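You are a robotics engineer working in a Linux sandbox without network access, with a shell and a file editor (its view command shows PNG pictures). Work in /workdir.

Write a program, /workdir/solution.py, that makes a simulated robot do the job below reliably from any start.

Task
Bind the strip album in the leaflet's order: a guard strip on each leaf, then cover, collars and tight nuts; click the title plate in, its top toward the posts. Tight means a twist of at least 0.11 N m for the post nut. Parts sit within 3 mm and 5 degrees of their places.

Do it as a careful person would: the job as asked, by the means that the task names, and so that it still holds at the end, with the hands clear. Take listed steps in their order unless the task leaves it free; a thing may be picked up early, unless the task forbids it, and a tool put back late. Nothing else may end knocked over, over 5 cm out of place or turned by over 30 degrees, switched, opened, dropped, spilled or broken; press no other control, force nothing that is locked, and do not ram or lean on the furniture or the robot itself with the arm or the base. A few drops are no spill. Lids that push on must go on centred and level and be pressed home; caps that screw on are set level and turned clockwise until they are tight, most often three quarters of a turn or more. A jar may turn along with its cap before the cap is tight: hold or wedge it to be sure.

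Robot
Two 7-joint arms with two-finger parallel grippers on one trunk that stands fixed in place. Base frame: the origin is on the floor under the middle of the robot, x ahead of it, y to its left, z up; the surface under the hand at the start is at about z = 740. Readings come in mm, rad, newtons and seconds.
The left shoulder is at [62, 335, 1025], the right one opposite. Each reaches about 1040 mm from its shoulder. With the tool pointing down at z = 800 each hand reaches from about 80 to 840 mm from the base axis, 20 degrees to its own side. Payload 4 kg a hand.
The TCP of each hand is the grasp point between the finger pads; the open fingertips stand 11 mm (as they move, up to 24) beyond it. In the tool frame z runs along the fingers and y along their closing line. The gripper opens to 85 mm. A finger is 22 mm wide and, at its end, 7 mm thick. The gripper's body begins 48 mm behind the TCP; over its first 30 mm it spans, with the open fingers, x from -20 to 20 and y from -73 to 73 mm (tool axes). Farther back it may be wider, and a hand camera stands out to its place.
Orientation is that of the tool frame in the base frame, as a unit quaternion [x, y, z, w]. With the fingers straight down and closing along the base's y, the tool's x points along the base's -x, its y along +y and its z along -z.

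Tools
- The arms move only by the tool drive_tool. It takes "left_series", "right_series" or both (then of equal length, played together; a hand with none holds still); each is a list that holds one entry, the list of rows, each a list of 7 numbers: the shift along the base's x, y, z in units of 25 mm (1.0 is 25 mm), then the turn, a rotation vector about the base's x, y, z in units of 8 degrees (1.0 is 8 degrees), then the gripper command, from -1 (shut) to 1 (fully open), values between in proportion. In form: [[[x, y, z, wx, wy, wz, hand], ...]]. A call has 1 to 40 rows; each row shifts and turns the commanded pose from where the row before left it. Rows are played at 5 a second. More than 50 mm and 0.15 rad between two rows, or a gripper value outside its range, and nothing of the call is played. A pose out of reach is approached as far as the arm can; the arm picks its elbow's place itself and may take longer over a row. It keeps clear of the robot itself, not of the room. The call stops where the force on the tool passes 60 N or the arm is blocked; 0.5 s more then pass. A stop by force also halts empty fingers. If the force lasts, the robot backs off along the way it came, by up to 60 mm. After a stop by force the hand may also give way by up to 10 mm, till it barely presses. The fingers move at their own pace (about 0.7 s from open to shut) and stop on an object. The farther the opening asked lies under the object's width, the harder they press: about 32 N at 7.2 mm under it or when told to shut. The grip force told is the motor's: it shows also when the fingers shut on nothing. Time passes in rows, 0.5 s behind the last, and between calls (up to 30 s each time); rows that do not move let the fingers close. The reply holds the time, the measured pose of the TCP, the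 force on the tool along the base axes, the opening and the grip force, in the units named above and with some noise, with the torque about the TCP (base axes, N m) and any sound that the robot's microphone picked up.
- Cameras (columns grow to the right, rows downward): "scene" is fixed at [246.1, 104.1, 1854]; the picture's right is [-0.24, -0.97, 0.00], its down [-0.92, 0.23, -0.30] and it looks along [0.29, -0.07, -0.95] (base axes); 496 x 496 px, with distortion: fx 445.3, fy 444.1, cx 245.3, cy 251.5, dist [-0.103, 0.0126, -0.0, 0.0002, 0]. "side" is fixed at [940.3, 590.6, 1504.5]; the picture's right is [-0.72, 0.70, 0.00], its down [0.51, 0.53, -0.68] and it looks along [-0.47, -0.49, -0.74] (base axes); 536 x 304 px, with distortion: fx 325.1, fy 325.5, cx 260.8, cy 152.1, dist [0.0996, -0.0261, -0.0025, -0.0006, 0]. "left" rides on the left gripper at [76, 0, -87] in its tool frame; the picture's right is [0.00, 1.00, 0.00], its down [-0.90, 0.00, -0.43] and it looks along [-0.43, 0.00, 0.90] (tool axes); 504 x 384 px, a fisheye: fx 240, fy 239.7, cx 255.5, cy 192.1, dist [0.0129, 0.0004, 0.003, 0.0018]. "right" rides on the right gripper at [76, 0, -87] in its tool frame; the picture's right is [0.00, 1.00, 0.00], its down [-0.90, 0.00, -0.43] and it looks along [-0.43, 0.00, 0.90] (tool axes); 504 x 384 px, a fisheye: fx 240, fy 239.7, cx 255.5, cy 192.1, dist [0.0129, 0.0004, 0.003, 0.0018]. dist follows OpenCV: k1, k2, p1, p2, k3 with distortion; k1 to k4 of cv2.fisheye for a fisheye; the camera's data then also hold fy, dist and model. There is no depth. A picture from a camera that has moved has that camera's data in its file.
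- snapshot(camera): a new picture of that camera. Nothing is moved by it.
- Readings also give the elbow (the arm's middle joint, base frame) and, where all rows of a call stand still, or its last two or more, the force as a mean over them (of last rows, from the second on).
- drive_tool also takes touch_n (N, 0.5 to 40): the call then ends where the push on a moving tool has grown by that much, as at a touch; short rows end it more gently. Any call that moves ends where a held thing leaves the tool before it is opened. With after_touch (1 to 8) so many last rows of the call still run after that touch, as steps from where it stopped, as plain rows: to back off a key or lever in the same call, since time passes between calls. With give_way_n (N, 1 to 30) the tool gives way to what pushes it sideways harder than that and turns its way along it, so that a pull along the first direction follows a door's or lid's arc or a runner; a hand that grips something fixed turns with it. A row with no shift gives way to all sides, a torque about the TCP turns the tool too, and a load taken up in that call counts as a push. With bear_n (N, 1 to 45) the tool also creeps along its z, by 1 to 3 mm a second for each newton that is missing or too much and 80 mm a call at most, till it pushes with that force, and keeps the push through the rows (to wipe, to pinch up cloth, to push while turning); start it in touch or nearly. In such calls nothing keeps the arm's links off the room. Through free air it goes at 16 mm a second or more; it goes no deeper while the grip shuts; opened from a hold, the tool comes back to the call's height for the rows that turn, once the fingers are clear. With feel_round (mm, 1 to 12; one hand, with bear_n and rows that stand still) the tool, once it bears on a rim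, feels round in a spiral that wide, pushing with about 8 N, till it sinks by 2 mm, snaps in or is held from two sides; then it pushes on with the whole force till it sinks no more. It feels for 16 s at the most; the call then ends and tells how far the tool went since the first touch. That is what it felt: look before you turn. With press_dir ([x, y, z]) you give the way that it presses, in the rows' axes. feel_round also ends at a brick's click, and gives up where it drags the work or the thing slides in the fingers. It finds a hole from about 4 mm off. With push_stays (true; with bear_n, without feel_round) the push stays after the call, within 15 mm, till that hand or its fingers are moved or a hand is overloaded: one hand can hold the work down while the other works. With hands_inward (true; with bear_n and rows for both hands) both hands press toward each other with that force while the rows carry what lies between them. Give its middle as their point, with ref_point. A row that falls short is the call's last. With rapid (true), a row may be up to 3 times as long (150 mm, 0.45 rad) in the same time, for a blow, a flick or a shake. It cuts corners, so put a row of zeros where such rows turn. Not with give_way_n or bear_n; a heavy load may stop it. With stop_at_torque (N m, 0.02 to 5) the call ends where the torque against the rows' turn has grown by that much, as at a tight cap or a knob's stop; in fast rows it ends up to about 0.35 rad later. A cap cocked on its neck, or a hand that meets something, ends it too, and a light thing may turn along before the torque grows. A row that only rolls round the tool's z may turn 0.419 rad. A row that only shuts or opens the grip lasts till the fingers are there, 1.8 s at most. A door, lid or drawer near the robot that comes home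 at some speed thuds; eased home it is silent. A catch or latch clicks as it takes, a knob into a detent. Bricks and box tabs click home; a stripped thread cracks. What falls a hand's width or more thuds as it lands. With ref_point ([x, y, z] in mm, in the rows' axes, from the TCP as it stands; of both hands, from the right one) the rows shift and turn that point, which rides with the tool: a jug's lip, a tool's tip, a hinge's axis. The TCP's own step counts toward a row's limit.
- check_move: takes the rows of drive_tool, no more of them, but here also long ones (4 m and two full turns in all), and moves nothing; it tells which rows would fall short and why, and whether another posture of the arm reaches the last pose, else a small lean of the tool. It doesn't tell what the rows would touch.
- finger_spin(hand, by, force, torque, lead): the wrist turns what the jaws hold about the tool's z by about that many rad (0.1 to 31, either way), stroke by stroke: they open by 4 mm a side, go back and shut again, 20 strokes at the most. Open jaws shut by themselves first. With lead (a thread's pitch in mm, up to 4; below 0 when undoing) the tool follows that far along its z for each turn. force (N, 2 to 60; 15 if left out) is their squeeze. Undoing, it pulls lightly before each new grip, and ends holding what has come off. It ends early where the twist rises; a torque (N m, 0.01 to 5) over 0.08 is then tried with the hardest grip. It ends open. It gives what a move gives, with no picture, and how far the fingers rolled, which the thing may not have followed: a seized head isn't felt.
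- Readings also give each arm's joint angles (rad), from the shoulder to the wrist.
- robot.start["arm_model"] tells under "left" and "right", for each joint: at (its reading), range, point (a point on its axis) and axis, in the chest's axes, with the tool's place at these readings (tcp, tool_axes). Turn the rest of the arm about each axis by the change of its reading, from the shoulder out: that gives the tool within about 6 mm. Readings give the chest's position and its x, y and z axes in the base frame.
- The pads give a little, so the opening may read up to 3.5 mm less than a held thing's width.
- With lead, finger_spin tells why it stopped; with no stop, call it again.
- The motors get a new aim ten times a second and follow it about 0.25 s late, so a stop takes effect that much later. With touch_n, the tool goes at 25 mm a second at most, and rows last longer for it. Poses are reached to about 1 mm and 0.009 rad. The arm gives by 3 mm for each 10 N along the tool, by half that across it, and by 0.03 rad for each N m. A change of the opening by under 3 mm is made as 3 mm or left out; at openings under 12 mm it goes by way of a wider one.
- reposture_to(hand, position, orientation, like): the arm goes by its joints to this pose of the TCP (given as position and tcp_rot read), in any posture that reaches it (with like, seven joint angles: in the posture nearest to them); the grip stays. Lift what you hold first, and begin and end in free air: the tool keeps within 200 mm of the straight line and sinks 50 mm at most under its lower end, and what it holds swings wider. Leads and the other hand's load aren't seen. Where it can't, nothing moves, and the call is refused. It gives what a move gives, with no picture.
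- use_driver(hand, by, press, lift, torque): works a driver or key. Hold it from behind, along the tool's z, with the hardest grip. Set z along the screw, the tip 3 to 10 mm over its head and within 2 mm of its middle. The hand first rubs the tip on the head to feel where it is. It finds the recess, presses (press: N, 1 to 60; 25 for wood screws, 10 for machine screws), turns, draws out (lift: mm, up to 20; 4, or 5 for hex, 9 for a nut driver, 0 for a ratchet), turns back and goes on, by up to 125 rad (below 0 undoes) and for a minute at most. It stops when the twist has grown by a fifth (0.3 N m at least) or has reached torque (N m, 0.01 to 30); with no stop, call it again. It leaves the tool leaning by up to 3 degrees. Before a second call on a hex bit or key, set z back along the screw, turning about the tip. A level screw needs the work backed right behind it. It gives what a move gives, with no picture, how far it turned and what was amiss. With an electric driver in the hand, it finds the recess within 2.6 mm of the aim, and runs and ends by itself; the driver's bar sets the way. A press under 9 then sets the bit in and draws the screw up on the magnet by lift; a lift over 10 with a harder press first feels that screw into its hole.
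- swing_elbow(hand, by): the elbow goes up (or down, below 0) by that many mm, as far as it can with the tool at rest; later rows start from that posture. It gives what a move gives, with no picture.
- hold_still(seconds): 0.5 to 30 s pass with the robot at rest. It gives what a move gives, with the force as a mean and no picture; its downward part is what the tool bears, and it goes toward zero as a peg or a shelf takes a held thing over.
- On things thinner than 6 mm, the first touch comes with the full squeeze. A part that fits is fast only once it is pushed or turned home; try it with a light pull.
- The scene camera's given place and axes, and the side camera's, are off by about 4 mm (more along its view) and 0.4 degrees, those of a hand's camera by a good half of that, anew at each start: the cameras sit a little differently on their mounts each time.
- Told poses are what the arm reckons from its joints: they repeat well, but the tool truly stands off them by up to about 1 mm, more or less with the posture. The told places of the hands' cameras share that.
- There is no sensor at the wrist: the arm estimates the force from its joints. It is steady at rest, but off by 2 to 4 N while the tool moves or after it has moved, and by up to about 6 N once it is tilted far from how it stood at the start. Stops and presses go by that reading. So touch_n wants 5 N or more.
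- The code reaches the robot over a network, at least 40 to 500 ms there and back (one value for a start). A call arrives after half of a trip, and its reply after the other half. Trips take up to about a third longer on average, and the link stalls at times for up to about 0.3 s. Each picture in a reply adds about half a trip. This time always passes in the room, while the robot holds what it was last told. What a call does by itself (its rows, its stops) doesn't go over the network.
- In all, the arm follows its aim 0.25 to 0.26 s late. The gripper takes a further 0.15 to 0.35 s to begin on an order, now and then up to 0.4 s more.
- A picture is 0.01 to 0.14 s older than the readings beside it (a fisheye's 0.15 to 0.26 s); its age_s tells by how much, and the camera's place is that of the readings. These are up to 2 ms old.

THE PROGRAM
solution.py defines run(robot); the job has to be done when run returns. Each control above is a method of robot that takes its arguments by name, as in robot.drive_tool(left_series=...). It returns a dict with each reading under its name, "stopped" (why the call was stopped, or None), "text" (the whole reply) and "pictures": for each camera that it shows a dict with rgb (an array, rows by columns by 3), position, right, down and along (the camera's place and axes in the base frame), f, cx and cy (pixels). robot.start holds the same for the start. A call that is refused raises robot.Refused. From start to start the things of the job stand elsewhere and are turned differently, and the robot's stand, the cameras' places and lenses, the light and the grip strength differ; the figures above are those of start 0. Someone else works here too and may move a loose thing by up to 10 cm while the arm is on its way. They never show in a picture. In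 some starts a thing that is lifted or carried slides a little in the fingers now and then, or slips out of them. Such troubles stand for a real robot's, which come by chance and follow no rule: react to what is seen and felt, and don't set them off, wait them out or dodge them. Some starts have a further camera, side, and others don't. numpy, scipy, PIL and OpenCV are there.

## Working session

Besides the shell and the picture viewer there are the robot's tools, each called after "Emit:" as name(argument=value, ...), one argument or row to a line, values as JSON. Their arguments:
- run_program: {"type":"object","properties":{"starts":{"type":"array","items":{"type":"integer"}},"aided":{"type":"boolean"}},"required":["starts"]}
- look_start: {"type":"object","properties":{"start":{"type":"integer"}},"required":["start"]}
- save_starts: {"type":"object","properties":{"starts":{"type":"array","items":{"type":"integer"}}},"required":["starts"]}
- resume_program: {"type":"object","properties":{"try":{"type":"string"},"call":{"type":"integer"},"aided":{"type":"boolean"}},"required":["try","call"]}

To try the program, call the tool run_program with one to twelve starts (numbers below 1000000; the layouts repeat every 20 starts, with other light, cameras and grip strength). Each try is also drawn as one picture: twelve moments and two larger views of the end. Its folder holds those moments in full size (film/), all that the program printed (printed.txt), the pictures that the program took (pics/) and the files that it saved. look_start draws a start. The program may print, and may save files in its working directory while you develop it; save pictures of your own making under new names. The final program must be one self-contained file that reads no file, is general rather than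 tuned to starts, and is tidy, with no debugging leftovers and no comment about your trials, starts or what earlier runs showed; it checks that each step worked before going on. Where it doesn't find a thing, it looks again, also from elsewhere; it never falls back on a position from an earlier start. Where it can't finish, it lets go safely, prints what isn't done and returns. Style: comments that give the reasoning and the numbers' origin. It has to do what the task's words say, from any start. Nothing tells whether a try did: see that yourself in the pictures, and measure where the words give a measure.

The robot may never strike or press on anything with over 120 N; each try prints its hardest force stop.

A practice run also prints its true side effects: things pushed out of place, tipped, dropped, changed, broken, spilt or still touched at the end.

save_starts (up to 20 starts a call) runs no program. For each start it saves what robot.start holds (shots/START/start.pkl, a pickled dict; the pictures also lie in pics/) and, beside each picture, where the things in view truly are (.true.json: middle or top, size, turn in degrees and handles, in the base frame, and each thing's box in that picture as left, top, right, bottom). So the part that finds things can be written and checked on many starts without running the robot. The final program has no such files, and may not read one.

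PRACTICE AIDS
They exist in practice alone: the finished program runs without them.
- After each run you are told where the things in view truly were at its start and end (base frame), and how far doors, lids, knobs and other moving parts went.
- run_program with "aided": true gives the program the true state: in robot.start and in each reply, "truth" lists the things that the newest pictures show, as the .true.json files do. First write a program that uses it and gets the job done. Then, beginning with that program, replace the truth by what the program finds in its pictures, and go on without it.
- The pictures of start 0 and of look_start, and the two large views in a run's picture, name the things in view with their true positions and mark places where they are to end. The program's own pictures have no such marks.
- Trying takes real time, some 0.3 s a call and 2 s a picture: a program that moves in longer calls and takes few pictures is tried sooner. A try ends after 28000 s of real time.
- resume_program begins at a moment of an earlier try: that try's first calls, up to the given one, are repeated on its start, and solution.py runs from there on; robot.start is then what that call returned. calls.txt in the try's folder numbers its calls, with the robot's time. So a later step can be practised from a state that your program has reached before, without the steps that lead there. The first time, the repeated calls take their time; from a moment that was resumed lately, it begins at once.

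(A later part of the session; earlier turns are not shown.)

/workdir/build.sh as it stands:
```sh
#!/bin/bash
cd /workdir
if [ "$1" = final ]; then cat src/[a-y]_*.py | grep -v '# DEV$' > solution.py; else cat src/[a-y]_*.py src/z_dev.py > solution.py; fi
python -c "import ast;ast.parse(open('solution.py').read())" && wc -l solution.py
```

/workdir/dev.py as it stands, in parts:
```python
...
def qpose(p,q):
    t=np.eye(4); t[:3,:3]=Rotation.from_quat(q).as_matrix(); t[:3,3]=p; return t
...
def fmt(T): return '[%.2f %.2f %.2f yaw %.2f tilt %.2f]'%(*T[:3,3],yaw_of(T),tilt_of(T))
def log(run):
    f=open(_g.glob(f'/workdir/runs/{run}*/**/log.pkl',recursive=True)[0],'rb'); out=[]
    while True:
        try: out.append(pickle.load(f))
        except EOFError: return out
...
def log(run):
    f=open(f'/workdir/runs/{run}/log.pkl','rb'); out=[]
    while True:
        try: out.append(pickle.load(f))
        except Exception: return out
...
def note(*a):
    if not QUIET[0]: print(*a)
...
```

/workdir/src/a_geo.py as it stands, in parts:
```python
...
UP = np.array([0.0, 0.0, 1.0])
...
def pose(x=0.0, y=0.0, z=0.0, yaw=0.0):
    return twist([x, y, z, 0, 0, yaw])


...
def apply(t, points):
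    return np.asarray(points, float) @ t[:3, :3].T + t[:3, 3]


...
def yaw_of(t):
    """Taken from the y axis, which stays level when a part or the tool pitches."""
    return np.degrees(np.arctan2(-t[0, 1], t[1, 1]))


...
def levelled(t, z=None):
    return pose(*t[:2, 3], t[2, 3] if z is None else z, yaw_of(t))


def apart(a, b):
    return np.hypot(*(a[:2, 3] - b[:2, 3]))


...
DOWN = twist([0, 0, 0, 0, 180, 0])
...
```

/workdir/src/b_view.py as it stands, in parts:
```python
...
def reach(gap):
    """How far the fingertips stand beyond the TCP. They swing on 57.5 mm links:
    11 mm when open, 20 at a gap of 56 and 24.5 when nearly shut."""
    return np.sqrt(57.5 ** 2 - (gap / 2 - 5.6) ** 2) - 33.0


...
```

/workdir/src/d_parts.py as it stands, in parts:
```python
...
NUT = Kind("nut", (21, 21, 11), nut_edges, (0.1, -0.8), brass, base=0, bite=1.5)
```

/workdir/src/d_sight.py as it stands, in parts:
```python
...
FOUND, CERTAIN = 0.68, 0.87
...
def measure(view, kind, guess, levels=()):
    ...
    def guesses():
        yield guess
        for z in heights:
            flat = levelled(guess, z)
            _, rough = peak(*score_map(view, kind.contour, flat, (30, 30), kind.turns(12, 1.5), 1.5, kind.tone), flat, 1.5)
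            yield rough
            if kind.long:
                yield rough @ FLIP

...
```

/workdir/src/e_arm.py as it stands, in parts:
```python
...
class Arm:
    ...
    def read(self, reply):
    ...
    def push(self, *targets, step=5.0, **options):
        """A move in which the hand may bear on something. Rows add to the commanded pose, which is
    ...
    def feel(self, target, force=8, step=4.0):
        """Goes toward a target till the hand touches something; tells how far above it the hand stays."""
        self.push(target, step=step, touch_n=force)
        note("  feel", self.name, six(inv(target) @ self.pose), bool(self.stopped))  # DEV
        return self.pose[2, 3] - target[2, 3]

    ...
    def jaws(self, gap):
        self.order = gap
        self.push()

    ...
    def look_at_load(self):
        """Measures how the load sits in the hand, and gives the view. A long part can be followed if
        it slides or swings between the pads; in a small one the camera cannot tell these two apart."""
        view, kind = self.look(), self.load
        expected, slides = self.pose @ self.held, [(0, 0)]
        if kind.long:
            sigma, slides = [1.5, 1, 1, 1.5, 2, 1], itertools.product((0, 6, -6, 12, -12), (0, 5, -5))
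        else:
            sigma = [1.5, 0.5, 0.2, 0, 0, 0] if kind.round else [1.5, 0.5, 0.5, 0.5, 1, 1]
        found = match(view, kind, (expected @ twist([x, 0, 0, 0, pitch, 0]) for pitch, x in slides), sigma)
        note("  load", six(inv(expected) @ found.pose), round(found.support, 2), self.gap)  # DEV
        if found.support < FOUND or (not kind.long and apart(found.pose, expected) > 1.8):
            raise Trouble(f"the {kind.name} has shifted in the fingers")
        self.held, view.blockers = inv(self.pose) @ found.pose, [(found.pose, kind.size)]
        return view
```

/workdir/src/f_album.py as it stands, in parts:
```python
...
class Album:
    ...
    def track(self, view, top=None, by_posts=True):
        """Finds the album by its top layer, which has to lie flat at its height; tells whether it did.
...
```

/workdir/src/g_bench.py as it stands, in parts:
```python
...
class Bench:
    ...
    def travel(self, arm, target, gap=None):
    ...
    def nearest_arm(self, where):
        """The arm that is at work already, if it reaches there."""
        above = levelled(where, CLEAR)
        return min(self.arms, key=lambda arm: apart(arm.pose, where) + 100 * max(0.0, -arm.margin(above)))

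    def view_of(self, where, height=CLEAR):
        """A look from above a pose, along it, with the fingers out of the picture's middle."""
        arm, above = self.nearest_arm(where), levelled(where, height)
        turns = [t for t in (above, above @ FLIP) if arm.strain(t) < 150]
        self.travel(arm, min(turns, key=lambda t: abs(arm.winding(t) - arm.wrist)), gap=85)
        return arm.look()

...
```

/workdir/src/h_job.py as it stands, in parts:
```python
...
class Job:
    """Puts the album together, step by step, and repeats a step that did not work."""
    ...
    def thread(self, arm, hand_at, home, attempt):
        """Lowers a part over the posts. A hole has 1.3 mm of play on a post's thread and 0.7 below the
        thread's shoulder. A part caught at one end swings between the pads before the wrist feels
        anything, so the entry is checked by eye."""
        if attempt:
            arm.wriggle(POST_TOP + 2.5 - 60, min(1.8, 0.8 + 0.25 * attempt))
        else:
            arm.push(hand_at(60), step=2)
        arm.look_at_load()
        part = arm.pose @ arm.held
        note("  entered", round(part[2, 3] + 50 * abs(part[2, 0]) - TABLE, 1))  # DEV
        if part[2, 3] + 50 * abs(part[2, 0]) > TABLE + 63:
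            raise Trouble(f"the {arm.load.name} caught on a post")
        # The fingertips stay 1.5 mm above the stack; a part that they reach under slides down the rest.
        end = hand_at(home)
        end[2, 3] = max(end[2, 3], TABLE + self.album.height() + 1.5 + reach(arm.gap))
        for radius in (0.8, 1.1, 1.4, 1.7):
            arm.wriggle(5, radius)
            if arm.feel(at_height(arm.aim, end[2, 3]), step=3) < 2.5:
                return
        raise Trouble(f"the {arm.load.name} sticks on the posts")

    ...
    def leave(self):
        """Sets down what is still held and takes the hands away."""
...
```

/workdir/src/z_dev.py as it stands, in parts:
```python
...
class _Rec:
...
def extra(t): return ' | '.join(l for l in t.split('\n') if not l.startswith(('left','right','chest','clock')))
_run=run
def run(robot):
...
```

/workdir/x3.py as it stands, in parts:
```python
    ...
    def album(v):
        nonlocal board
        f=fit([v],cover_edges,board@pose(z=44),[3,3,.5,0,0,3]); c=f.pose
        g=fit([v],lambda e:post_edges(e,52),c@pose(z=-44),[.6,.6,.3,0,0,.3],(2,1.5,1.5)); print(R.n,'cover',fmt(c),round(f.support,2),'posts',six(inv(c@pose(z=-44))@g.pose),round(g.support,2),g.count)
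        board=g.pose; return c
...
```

```bash
cd /workdir && cat > t21.py <<'E'
from dev import *
L=log('013_start0')
for i in list(range(421,456)):
    n,k,r=L[i]
    if n=='snapshot': continue
    h='right'
    rows=k.get(h+'_series',[[]])[0]
    T=qpose(r[h+'_position'],r[h+'_tcp_rot'])@DOWN
    print(i,n,len(rows),np.round(np.sum(rows,0)[:6]*[25,25,25,8,8,8],1) if rows else '',fmt(T),r[h+'_force'],r[h+'_ft_torque'][2],r[h+'_finger_gap'],r[h+'_gripper_force'],r.get('stopped'),r.get('heard'))
print(L[452][2]['text'])
E
python t21.py
```

```text
421 drive_tool 2 [-0.2  0.4 -2.4 -0.   0.   0. ] [532.70 -27.70 833.60 yaw -8.83 tilt 0.16] [-0.4, 1.9, 0.8] -0.02 20.7 31.1 None None
422 drive_tool 16 [  0.   0. -14.   0.   0.   0.] [532.20 -27.40 829.00 yaw -8.83 tilt 0.16] [0.5, 1.8, 0.1] 0.06 20.7 31.4 stopped in row 11 (right hand): the force on the tool changed by as much as was asked; the commanded pose now lies on the row's line, as far along as the tool got None
423 drive_tool 21 [ 0. -0. -3.  0.  0.  0.] [532.40 -27.40 828.90 yaw -8.83 tilt 0.16] [-0.9, 1.0, 3.9] 0.06 20.7 30.8 None None
424 drive_tool 37 [   0.3   -0.2    0.     0.6    0.5 -276. ] [532.40 -26.80 828.30 yaw 75.14 tilt 0.11] [0.0, 2.1, 3.4] -0.03 20.7 31.0 None None
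425 drive_tool 2 [0.  0.  2.4 0.  0.  0. ] [532.00 -27.80 828.30 yaw 75.21 tilt 0.16] [0.1, -0.8, -0.5] 0.0 20.7 30.9 None None
426 drive_tool 2 [0. 0. 0. 0. 0. 0.] [532.60 -27.00 829.40 yaw 75.21 tilt 0.16] [-0.1, -0.4, 1.1] -0.01 34.0 0.1 None None
427 drive_tool 2 [ 0.   0.  21.6  0.   0.   0. ] [532.30 -27.80 851.00 yaw 75.21 tilt 0.16] [-0.2, 0.8, 0.5] -0.07 34.0 0.1 None None
428 drive_tool 8 [ 0.   0.6 -0.4 -0.   0.1 20.7] [532.60 -26.80 850.50 yaw 95.91 tilt 0.16] [1.0, 0.7, 0.2] -0.08 85.3 0.0 None None
430 drive_tool 37 [ -0.3  -0.8  -6.1  -0.    0.  255.2] [532.90 -26.90 844.20 yaw -8.60 tilt 0.00] [0.7, 1.6, 0.6] 0.01 29.9 0.0 None None
431 drive_tool 5 [ -0.2  -0.3 -15.1   0.    0.   -0.1] [531.90 -27.00 828.90 yaw -8.72 tilt 0.00] [-0.8, 1.0, 1.9] 0.04 29.9 0.1 None None
432 drive_tool 2 [0. 0. 0. 0. 0. 0.] [531.80 -27.30 829.00 yaw -8.72 tilt 0.00] [-0.5, 0.1, 1.9] 0.0 20.4 8.9 None None
433 drive_tool 15 [   0.     0.    -0.6    0.     0.  -276. ] [531.70 -26.80 828.60 yaw 75.37 tilt 0.16] [0.7, 0.6, 1.1] -0.03 20.7 8.9 None None
434 drive_tool 2 [0. 0. 0. 0. 0. 0.] [531.70 -26.90 828.50 yaw 75.37 tilt 0.16] [-0.3, 0.1, 2.3] -0.08 29.9 0.0 None None
435 drive_tool 13 [  0.   0.   0.   0.   0. 276.] [532.20 -27.00 828.40 yaw -8.95 tilt 0.00] [2.0, 0.1, 1.5] -0.08 29.9 0.1 None None
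436 drive_tool 2 [0. 0. 0. 0. 0. 0.] [532.10 -27.20 828.80 yaw -8.60 tilt 0.11] [-0.4, 0.7, -0.8] -0.02 20.7 8.9 None None
437 drive_tool 15 [   0.    -0.3   -0.6    0.     0.  -276. ] [531.70 -27.40 827.50 yaw 75.21 tilt 0.00] [-0.5, 0.9, 0.3] -0.16 20.4 8.9 None None
438 drive_tool 2 [0. 0. 0. 0. 0. 0.] [532.20 -27.50 828.40 yaw 75.21 tilt 0.00] [1.0, 0.4, 1.3] -0.22 29.9 0.2 None None
439 drive_tool 13 [  0.   0.   0.   0.   0. 276.] [532.10 -27.40 827.90 yaw -8.60 tilt 0.34] [1.1, -1.1, 0.0] 0.06 29.9 0.0 None None
440 drive_tool 2 [0. 0. 0. 0. 0. 0.] [532.10 -27.80 828.00 yaw -8.83 tilt 0.11] [1.3, -0.8, -1.2] 0.01 20.4 9.0 None None
441 drive_tool 15 [   0.    -0.1   -0.6    0.1   -0.  -276.1] [532.00 -28.00 827.50 yaw 75.30 tilt 0.11] [-0.5, 1.9, 0.1] -0.06 20.4 8.9 None None
442 drive_tool 2 [0. 0. 0. 0. 0. 0.] [531.90 -28.00 827.30 yaw 75.30 tilt 0.23] [0.8, 0.1, -1.1] 0.05 29.9 0.0 None None
443 drive_tool 13 [  0.   0.   0.   0.   0. 276.] [532.20 -27.50 827.50 yaw -8.83 tilt 0.11] [0.9, 0.2, 2.1] 0.09 29.9 0.2 None None
444 drive_tool 2 [0. 0. 0. 0. 0. 0.] [531.90 -28.00 827.40 yaw -8.95 tilt 0.16] [0.0, -1.7, 1.8] 0.1 20.4 9.2 None None
445 drive_tool 15 [   0.    -0.1   -0.7   -0.     0.  -276. ] [532.20 -27.70 826.80 yaw 75.30 tilt 0.11] [0.1, 0.8, 0.8] -0.02 20.4 8.5 None None
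446 drive_tool 2 [0. 0. 0. 0. 0. 0.] [532.10 -27.70 826.60 yaw 75.30 tilt 0.11] [1.3, 1.3, 1.2] -0.05 29.9 0.0 None None
447 drive_tool 13 [  0.   0.   0.   0.   0. 276.] [531.90 -27.60 826.80 yaw -8.83 tilt 0.11] [-1.1, 1.1, 2.3] -0.14 29.9 0.0 None None
448 drive_tool 2 [0. 0. 0. 0. 0. 0.] [531.90 -28.20 827.00 yaw -8.83 tilt 0.23] [-1.1, 0.5, 1.2] -0.09 20.4 9.1 None None
449 drive_tool 15 [   0.1   -0.1   -0.7    0.    -0.  -276. ] [531.80 -27.70 826.00 yaw 75.21 tilt 0.11] [0.9, -0.7, -0.1] -0.09 20.4 8.5 None None
450 drive_tool 2 [0. 0. 0. 0. 0. 0.] [531.80 -27.80 825.90 yaw 75.21 tilt 0.11] [-0.1, -0.4, -0.6] -0.17 29.9 0.0 None None
451 drive_tool 13 [  0.   0.   0.   0.   0. 276.] [532.00 -27.50 825.90 yaw -8.72 tilt 0.36] [-1.1, 0.9, 0.2] 0.09 29.9 0.0 None None
452 finger_spin 0  [529.70 -27.00 826.50 yaw -166.33 tilt 0.57] [0.5, 0.3, 2.0] -0.03 31.6 0.2 the twist at the wrist rose to the torque asked for None
453 drive_tool 2 [ 0.   0.  23.5  0.   0.   0. ] [530.20 -27.20 850.00 yaw -166.33 tilt 0.57] [-0.4, 1.2, 1.4] -0.16 31.6 0.1 None None
454 drive_tool 18 [  2.3  -0.8   0.   -0.3  -0.4 -97.3] [532.30 -28.40 850.10 yaw 96.49 tilt 0.32] [-0.4, 0.0, -0.2] 0.04 85.3 0.1 None None
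clock: 1138.9
left_position: [300.5, 519.8, 950.2]
left_tcp_rot: [1.0, -0.001, 0.001, -0.002]
left_force: [0.1, 2.0, -0.4]
left_mean force: [0.13, 1.96, -0.38]
left_ft_torque: [-0.24, 0.08, 0.08]
left_finger_gap: 34.0
left_gripper_force: 0.0
left_joint angles: [-0.85, 0.126, -0.199, 2.068, 0.033, 0.946, 0.634]
left_elbow: [90.0, 372.1, 1442.2]
right_position: [529.7, -27.0, 826.5]
right_tcp_rot: [0.993, 0.119, -0.005, 0.0]
right_force: [0.5, 0.3, 2.0]
right_mean force: [0.38, -0.37, 1.29]
right_ft_torque: [-0.04, 0.09, -0.03]
right_finger_gap: 31.6
right_gripper_force: 0.2
right_joint angles: [0.424, 0.831, -0.267, 1.363, 0.229, 0.988, -0.496]
right_elbow: [343.9, -207.9, 1310.1]
chest position: [0.1, -0.1, 1024.9]
chest axes: [[1.0, 0.0, 0.0], [0.0, 1.0, 0.0], [0.0, 0.0, 1.0]]
fingers rolled: 8.779
strokes: 5
stopped: the twist at the wrist rose to the torque asked for
```

```bash
cd /workdir && grep -l finger_spin runs/*/calls.txt; cat > t21.py <<'E'
from dev import *
import os
for d in sorted(os.listdir('runs')):
    if 'finger_spin' not in open(f'runs/{d}/calls.txt').read() or not os.path.exists(f'runs/{d}/log.pkl'): continue
    L=log(d)
    for i,(n,k,r) in enumerate(L):
        if n=='finger_spin':
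            h=k['hand']
            print(d,i,k,r.get('fingers rolled'),r.get('strokes'),r['stopped'],r[h+'_ft_torque'])
E
python t21.py; tail -n 30 runs/010_start13/printed.txt | cut -c1-200; tail -n 25 runs/011_start13/printed.txt | cut -c1-200
```

```text
runs/010_start13/calls.txt
runs/013_start0/calls.txt
010_start13 312 {'hand': 'right', 'by': 12, 'force': 15, 'torque': 0.16, 'lead': 0.8} 12.008 5 None [0.0, -0.14, 0.12]
010_start13 314 {'hand': 'right', 'by': 12, 'force': 15, 'torque': 0.16, 'lead': 0.8} 12.008 5 None [-0.13, 0.09, 0.1]
010_start13 316 {'hand': 'right', 'by': 12, 'force': 15, 'torque': 0.16, 'lead': 0.8} 12.008 5 None [-0.09, 0.05, 0.16]
010_start13 318 {'hand': 'right', 'by': 12, 'force': 15, 'torque': 0.16, 'lead': 0.8} 1.658 3 the twist at the wrist rose to the torque asked for [0.01, 0.1, 0.1]
013_start0 452 {'hand': 'right', 'by': 16, 'force': 15, 'torque': 0.16, 'lead': 0.8} 8.779 5 the twist at the wrist rose to the torque asked for [-0.04, 0.09, -0.03]
013_start0 498 {'hand': 'right', 'by': 16, 'force': 15, 'torque': 0.16, 'lead': 0.8} 8.622 5 the twist at the wrist rose to the torque asked for [-0.11, 0.18, 0.02]
279 grip [407.80 -3.60 765.20 yaw -179.89 tilt 0.11] [-1.8  0.   1.9] [0.04, -0.22, 0.19] gap 17.9 29.8 
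held [-0.16, 0.34, 0.0, -0.0, -0.0, 0.0] 0.8888888888888888
281 cover [587.68 39.66 783.76 yaw -84.06 tilt 0.00] 0.82 posts [0.07, -0.23, -0.11, 0.0, 0.0, 0.15] 0.75 36
[-0.42, -0.45, -0.14, 0.11, 0.11, -0.13]
284 down [613.00 -7.80 823.90 yaw -173.93 tilt 0.16] [-0.2 -0.5  1.4] [0.04, 0.04, 0.21] gap 17.9 29.6 stopped in row 11 (right hand): the force on the tool changed by as much as was asked; the comman
[-0.8, -0.4, 8.06, 0.12, 0.22, -0.13]
288 cover [587.46 39.79 783.52 yaw -84.13 tilt 0.00] 0.73 posts [0.3, -0.49, -0.04, 0.0, 0.0, 0.09] 0.75 36
collar [427.66 -292.31 740.00 yaw -180.00 tilt 0.00] 0.9375
292 grip [427.80 -291.60 765.40 yaw -179.77 tilt 0.26] [-1.1  0.5  2. ] [0.07, -0.27, 0.29] gap 17.5 30.2 
held [-0.13, -0.9, -0.0, 0.0, -0.0, -0.0] 0.9714285714285714
294 cover [587.40 39.78 783.90 yaw -84.07 tilt 0.00] 0.81 posts [0.15, 0.15, 0.04, 0.0, 0.0, 0.04] 0.67 36
[0.01, -0.64, 0.26, -0.12, 0.02, -0.24]
297 down [602.60 91.40 817.70 yaw -174.04 tilt 0.36] [1.5 0.4 0.2] [0.07, 0.18, 0.37] gap 17.5 29.6 
[-0.33, -0.11, 1.36, -0.12, 0.02, -0.24]
301 cover [587.84 39.61 783.23 yaw -84.00 tilt 0.00] 0.77 posts [-0.07, -0.19, 0.0, 0.0, 0.0, 0.02] 0.81 36
nut [496.09 42.70 740.00 yaw -180.00 tilt 0.00] 0.775
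305 grip [496.30 43.50 765.30 yaw -179.89 tilt 0.26] [0.6 0.  1.1] [0.12, 0.15, 0.28] gap 20.5 30.0 
held [-0.46, -0.32, -0.03, -0.0, 0.0, 0.0] 0.8333333333333334
307 cover [587.66 39.60 783.18 yaw -84.03 tilt 0.00] 0.74 posts [0.22, -0.14, -0.04, 0.0, 0.0, -0.02] 0.75 36
[-0.14, 0.27, -0.17, -0.01, -0.01, 0.0]
310 down [612.70 -7.90 828.70 yaw -173.93 tilt 0.26] [ 0.  -0.3  1.7] [0.07, 0.03, 0.17] gap 20.5 30.3 stopped in row 10 (right hand): the force on the tool changed by as much as was asked; the comman
[-0.33, 0.11, 7.23, -0.01, -0.01, 0.0]
312 spin [614.80 -7.60 826.40 yaw 38.43 tilt 0.77] [-1.2 -0.2  0. ] [0.0, -0.14, 0.12] gap 31.5 0.1 fingers rolled: 12.008 | strokes: 5
313 cover [587.73 38.98 783.46 yaw -84.26 tilt 0.00] 0.5 posts [-0.29, 0.24, 0.07, 0.0, 0.0, 0.08] 0.56 18
314 spin [611.90 -9.70 824.10 yaw 70.78 tilt 0.70] [0.1 1.1 1.6] [-0.13, 0.09, 0.1] gap 31.5 0.0 fingers rolled: 12.008 | strokes: 5
315 cover [589.02 40.17 783.76 yaw -86.17 tilt 0.00] 0.91 posts [0.15, -0.2, -0.04, 0.0, 0.0, -0.06] 0.39 18
316 spin [612.60 -9.40 822.90 yaw 102.59 tilt 1.24] [0.  0.7 0.9] [-0.09, 0.05, 0.16] gap 31.5 0.0 fingers rolled: 12.008 | strokes: 5
317 cover [589.67 40.09 783.93 yaw -86.08 tilt 0.00] 0.76 posts [0.2, -0.09, -0.05, 0.0, 0.0, -0.11] 0.53 32
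318 spin [612.40 -8.90 822.90 yaw -113.25 tilt 1.06] [ 1.3  0.9 -0.2] [0.01, 0.1, 0.1] gap 31.5 0.0 fingers rolled: 1.658 | strokes: 3 | stopped: the twist at the wrist rose to the torque asked for
319 cover [587.69 39.52 783.66 yaw -84.96 tilt 0.00] 0.78 posts [0.38, -0.4, 0.07, 0.0, 0.0, -0.13] 0.65 37
43  t [613.20 -9.40 822.80 yaw -103.65 tilt 0.11] [-0.9  0.2  3.2] [-0.01, 0.1, 0.09] gap 20.5 7.7  131.7 [('album bac', [590.0, 39.0, 773.0], -86.0, 0, [740.0, 806.0])]
44  t [613.30 -9.40 822.50 yaw -149.62 tilt 0.23] [1.7 0.6 0.1] [-0.05, 0.14, 0.09] gap 20.5 8.1  133.1 [('album bac', [591.0, 39.0, 773.0], -87.0, 0, [740.0, 805.0])]
45  t [613.30 -9.50 822.20 yaw 164.37 tilt 0.26] [-0.7  0.2  3. ] [0.13, -0.04, 0.15] gap 20.5 8.3  134.5 [('album bac', [591.0, 39.0, 773.0], -87.0, 0, [740.0, 806.0])]
46  t [613.20 -9.50 822.10 yaw 118.41 tilt 0.16] [-0.1 -0.6  2.2] [-0.11, 0.1, 0.15] gap 20.5 8.5  136.0 [('album bac', [591.0, 39.0, 773.0], -87.0, 0, [740.0, 805.0])]
47  t [613.10 -9.50 821.60 yaw 72.75 tilt 0.16] [-1.  -0.5  1.2] [0.16, -0.19, 0.16] gap 20.9 9.3  137.5 [('album bac', [591.0, 39.0, 773.0], -87.0, 0, [740.0, 805.0])]
48 back [613.10 -9.30 824.00 yaw -11.25 tilt 0.00] [ 1.3 -0.2  1.4] [0.02, 0.1, 0.06] gap 20.9 9.2  144.0 [('album bac', [591.0, 39.0, 773.0], -87.0, 0, [740.0, 806.0])]
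49  t [613.10 -9.40 821.20 yaw -34.30 tilt 0.11] [-1.  -0.1  0.2] [0.11, -0.06, 0.29] gap 20.5 8.8  145.2 [('album bac', [591.0, 39.0, 773.0], -87.0, 0, [740.0, 805.0])]
50  t [613.00 -9.40 820.50 yaw -57.23 tilt 0.23] [-0.2 -0.8  0.5] [0.2, 0.14, -0.01] gap 20.5 7.8  146.3 [('album bac', [592.0, 39.0, 773.0], -88.0, 0, [740.0, 806.0])]
51  t [613.50 -8.90 820.50 yaw -103.65 tilt 0.00] [-0.4  0.4 -0.4] [-0.04, 0.03, 0.03] gap 20.5 7.3  147.5 [('album bac', [633.0, 41.0, 773.0], -132.0, 0, [740.0, 806.0])]
53 hard [613.40 -9.30 820.60 yaw -103.49 tilt 0.23] [ 0.1 -0.7 -0.4] [0.16, 0.13, 0.14] gap 20.5 28.2  149.0 [('album bac', [632.0, 41.0, 773.0], -132.0, 0, [740.0, 806.0])]
54 press [613.60 -9.40 819.60 yaw -103.49 tilt 0.23] [-5.3 -3.6 15. ] [0.0, 0.14, 0.19] gap 20.5 28.7  150.5 [('album bac', [632.0, 41.0, 773.0], -132.0, 0, [740.0, 806.0])]
55  t [613.70 -8.80 818.70 yaw -106.26 tilt 0.32] [-4.4 -3.2 14.3] [-0.13, 0.16, 0.23] gap 20.5 28.6  151.6 [('album bac', [632.0, 41.0, 773.0], -132.0, 0, [740.0, 805.0])]
56  t [614.10 -8.70 818.20 yaw -109.22 tilt 0.41] [-3.5 -2.7 12.5] [0.03, 0.1, 0.28] gap 20.5 28.4  152.6 [('album bac', [633.0, 41.0, 773.0], -132.0, 0, [740.0, 806.0])]
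57  t [614.30 -8.70 818.10 yaw -112.18 tilt 0.36] [-3.  -2.4 11.1] [0.0, 0.0, 0.27] gap 20.5 28.8  153.7 [('album bac', [633.0, 41.0, 773.0], -132.0, 0, [740.0, 806.0])]
58  t [614.40 -8.50 817.90 yaw -115.07 tilt 0.32] [-3.5 -1.3 10.9] [-0.18, 0.03, 0.3] gap 20.5 28.3  154.8 [('album bac', [633.0, 41.0, 773.0], -132.0, 0, [740.0, 806.0])]
59  t [614.50 -8.10 817.20 yaw -118.15 tilt 0.46] [-4.6 -1.9 10.8] [-0.08, -0.14, 0.35] gap 20.5 28.8  155.8 [('album bac', [633.0, 42.0, 773.0], -132.0, 0, [740.0, 806.0])]
60  t [614.60 -8.00 816.80 yaw -121.33 tilt 0.41] [ 0.1 -1.6 10.9] [0.01, 0.12, 0.29] gap 20.5 29.1  156.9 [('album bac', [633.0, 42.0, 773.0], -132.0, 0, [740.0, 806.0])]
61  t [614.60 -7.80 816.60 yaw -124.05 tilt 0.26] [ 0.  -1.9 11.2] [0.05, -0.09, 0.32] gap 20.9 29.1  157.9 [('album bac', [633.0, 42.0, 773.0], -132.0, 0, [740.0, 806.0])]
62  t [614.60 -7.90 816.30 yaw -127.13 tilt 0.62] [0.4 1.  7.5] [-0.19, -0.04, 0.21] gap 20.5 28.7  159.0 [('album bac', [633.0, 42.0, 773.0], -132.0, 0, [740.0, 806.0])]
63  t [614.90 -8.00 815.80 yaw -129.95 tilt 0.36] [-0.4 -0.3  7.4] [0.16, -0.06, 0.25] gap 20.5 28.7  160.1 [('album bac', [633.0, 42.0, 773.0], -132.0, 0, [740.0, 806.0])]
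64  t [614.90 -8.00 815.40 yaw -133.23 tilt 0.26] [-0.4 -0.4  8.1] [0.27, -0.14, 0.22] gap 20.5 28.0  161.2 [('album bac', [633.0, 42.0, 773.0], -132.0, 0, [740.0, 806.0])]
65  t [614.80 -8.10 815.10 yaw -136.42 tilt 0.34] [-1.2 -0.1  8.6] [0.11, -0.19, 0.21] gap 20.5 28.7  162.2 [('album bac', [633.0, 42.0, 773.0], -132.0, 0, [740.0, 806.0])]
66  t [614.70 -8.20 814.80 yaw -139.25 tilt 0.26] [0.4 1.1 6.4] [0.04, -0.12, 0.23] gap 20.1 28.7  163.3 [('album bac', [633.0, 42.0, 773.0], -132.0, 0, [740.0, 806.0])]
67  t [614.70 -8.20 814.60 yaw -142.19 tilt 0.34] [-0.3  0.6  9.1] [-0.1, -0.06, 0.36] gap 20.1 28.0  164.3 [('album bac', [633.0, 42.0, 773.0], -132.0, 0, [740.0, 805.0])]
68  t [614.90 -8.00 814.60 yaw -144.83 tilt 0.51] [-0.8  0.   8.7] [-0.27, -0.1, 0.34] gap 20.5 28.4  165.4 [('album bac', [633.0, 42.0, 773.0], -132.0, 0, [740.0, 806.0])]
```

```bash
cd /workdir && python - <<'E'
import re
def sub(f,a,b):
    s=open(f).read(); assert s.count(a)==1,(f,a,s.count(a)); open(f,'w').write(s.replace(a,b))
sub('src/e_arm.py',"if found.support < FOUND or (not kind.long and apart(found.pose, expected) > 1.8):","if found.support < FOUND if kind.long else found.support < 0.52 or apart(found.pose, expected) > 1.8:")
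sub('src/d_sight.py',"        yield guess\n        for z in heights:","        yield guess if kind.long else levelled(guess)\n        for z in heights:")
sub('src/h_job.py',"step=3) < 2.5:","step=3) < 3:")
s=open('src/z_dev.py').read()
s=s[:s.index('_run=run')]+'''
PROBE=True
def probe(job):
    b=job.bench
    for k,(kind,seat) in enumerate([p for p in job.album.parts if p[0] is NUT]):
        job.album.track(b.view_of(job.album.pose@seat@pose(0,0,0,90)))
        nut=job.album.pose@seat; arm=b.nearest_arm(nut)
        hand=pose(*apply(nut,(NUT.bite+1.5+reach(NUT.width))*UP),yaw_of(arm.pose))
        b.travel(arm,pose(z=15)@hand,gap=30); arm.feel(hand)
        def turn(tag,d,n):
            out=[]
            for _ in range(n):
                arm.push(arm.aim@pose(yaw=d)); out.append((R.last[arm.name+'_ft_torque'][2],R.last[arm.name+'_force'][2]))
            note('probe',k,tag,d,R.last[arm.name+'_gripper_force'],fmt(arm.pose),[t.get('turn') for t in R.last.get('truth',[]) if 'back' in t.get('name','')],arm.heard[-60:],'|',out)
        turn('free',-1.5,10); turn('free',1.5,10)
        arm.heard=''; arm.jaws(0); arm.push(pose(z=-7)@arm.aim)
        if k==0: turn('cw',-1,14)
        turn('ccw',1.5,24); turn('cw2',-1.5,34)
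        arm.push(pose(z=5)@arm.aim); arm.jaws(30); arm.aim=arm.pose
def run(robot):
    global R
    R=_Rec(robot); job=Job(R)
    try:
        job.run(); print('DONE'); note('DONE')
        if PROBE: probe(job)
    except (Trouble, robot.Refused) as trouble:
        print(f"Stopped: {trouble}. Not done: {', '.join(kind.name for kind, _ in job.todo)}."); note('STOPPED',trouble)
    job.leave()
'''
open('src/z_dev.py','w').write(s)
E
./build.sh; python - <<'E'
import sys; sys.path.insert(0,'/workdir')
from dev import *
L=log('013_start0'); print(L[451][2].get('truth')[:3])
E
```

```text
1556 solution.py
[{'name': 'album back board', 'centre': [578.0, -3.0, 773.0], 'size': [150.0, 60.0, 66.0], 'yaw': -174.0, 'tilt': 0, 'foot_top_z': [740.0, 805.0]}, {'name': 'yellow album leaf', 'centre': [578.0, -4.0, 751.0], 'size': [144.0, 56.0, 6.0], 'yaw': -174.0, 'tilt': 0, 'foot_top_z': [748.0, 754.0]}, {'name': 'guard strip', 'centre': [580.0, -24.0, 752.0], 'size': [144.0, 15.0, 4.0], 'yaw': -174.0, 'tilt': 0, 'foot_top_z': [750.0, 754.0]}]
```

```bash
cd /workdir && sed -i "s/t.get('turn')/t.get('yaw')/" src/z_dev.py && ./build.sh
```

```text
1556 solution.py
```

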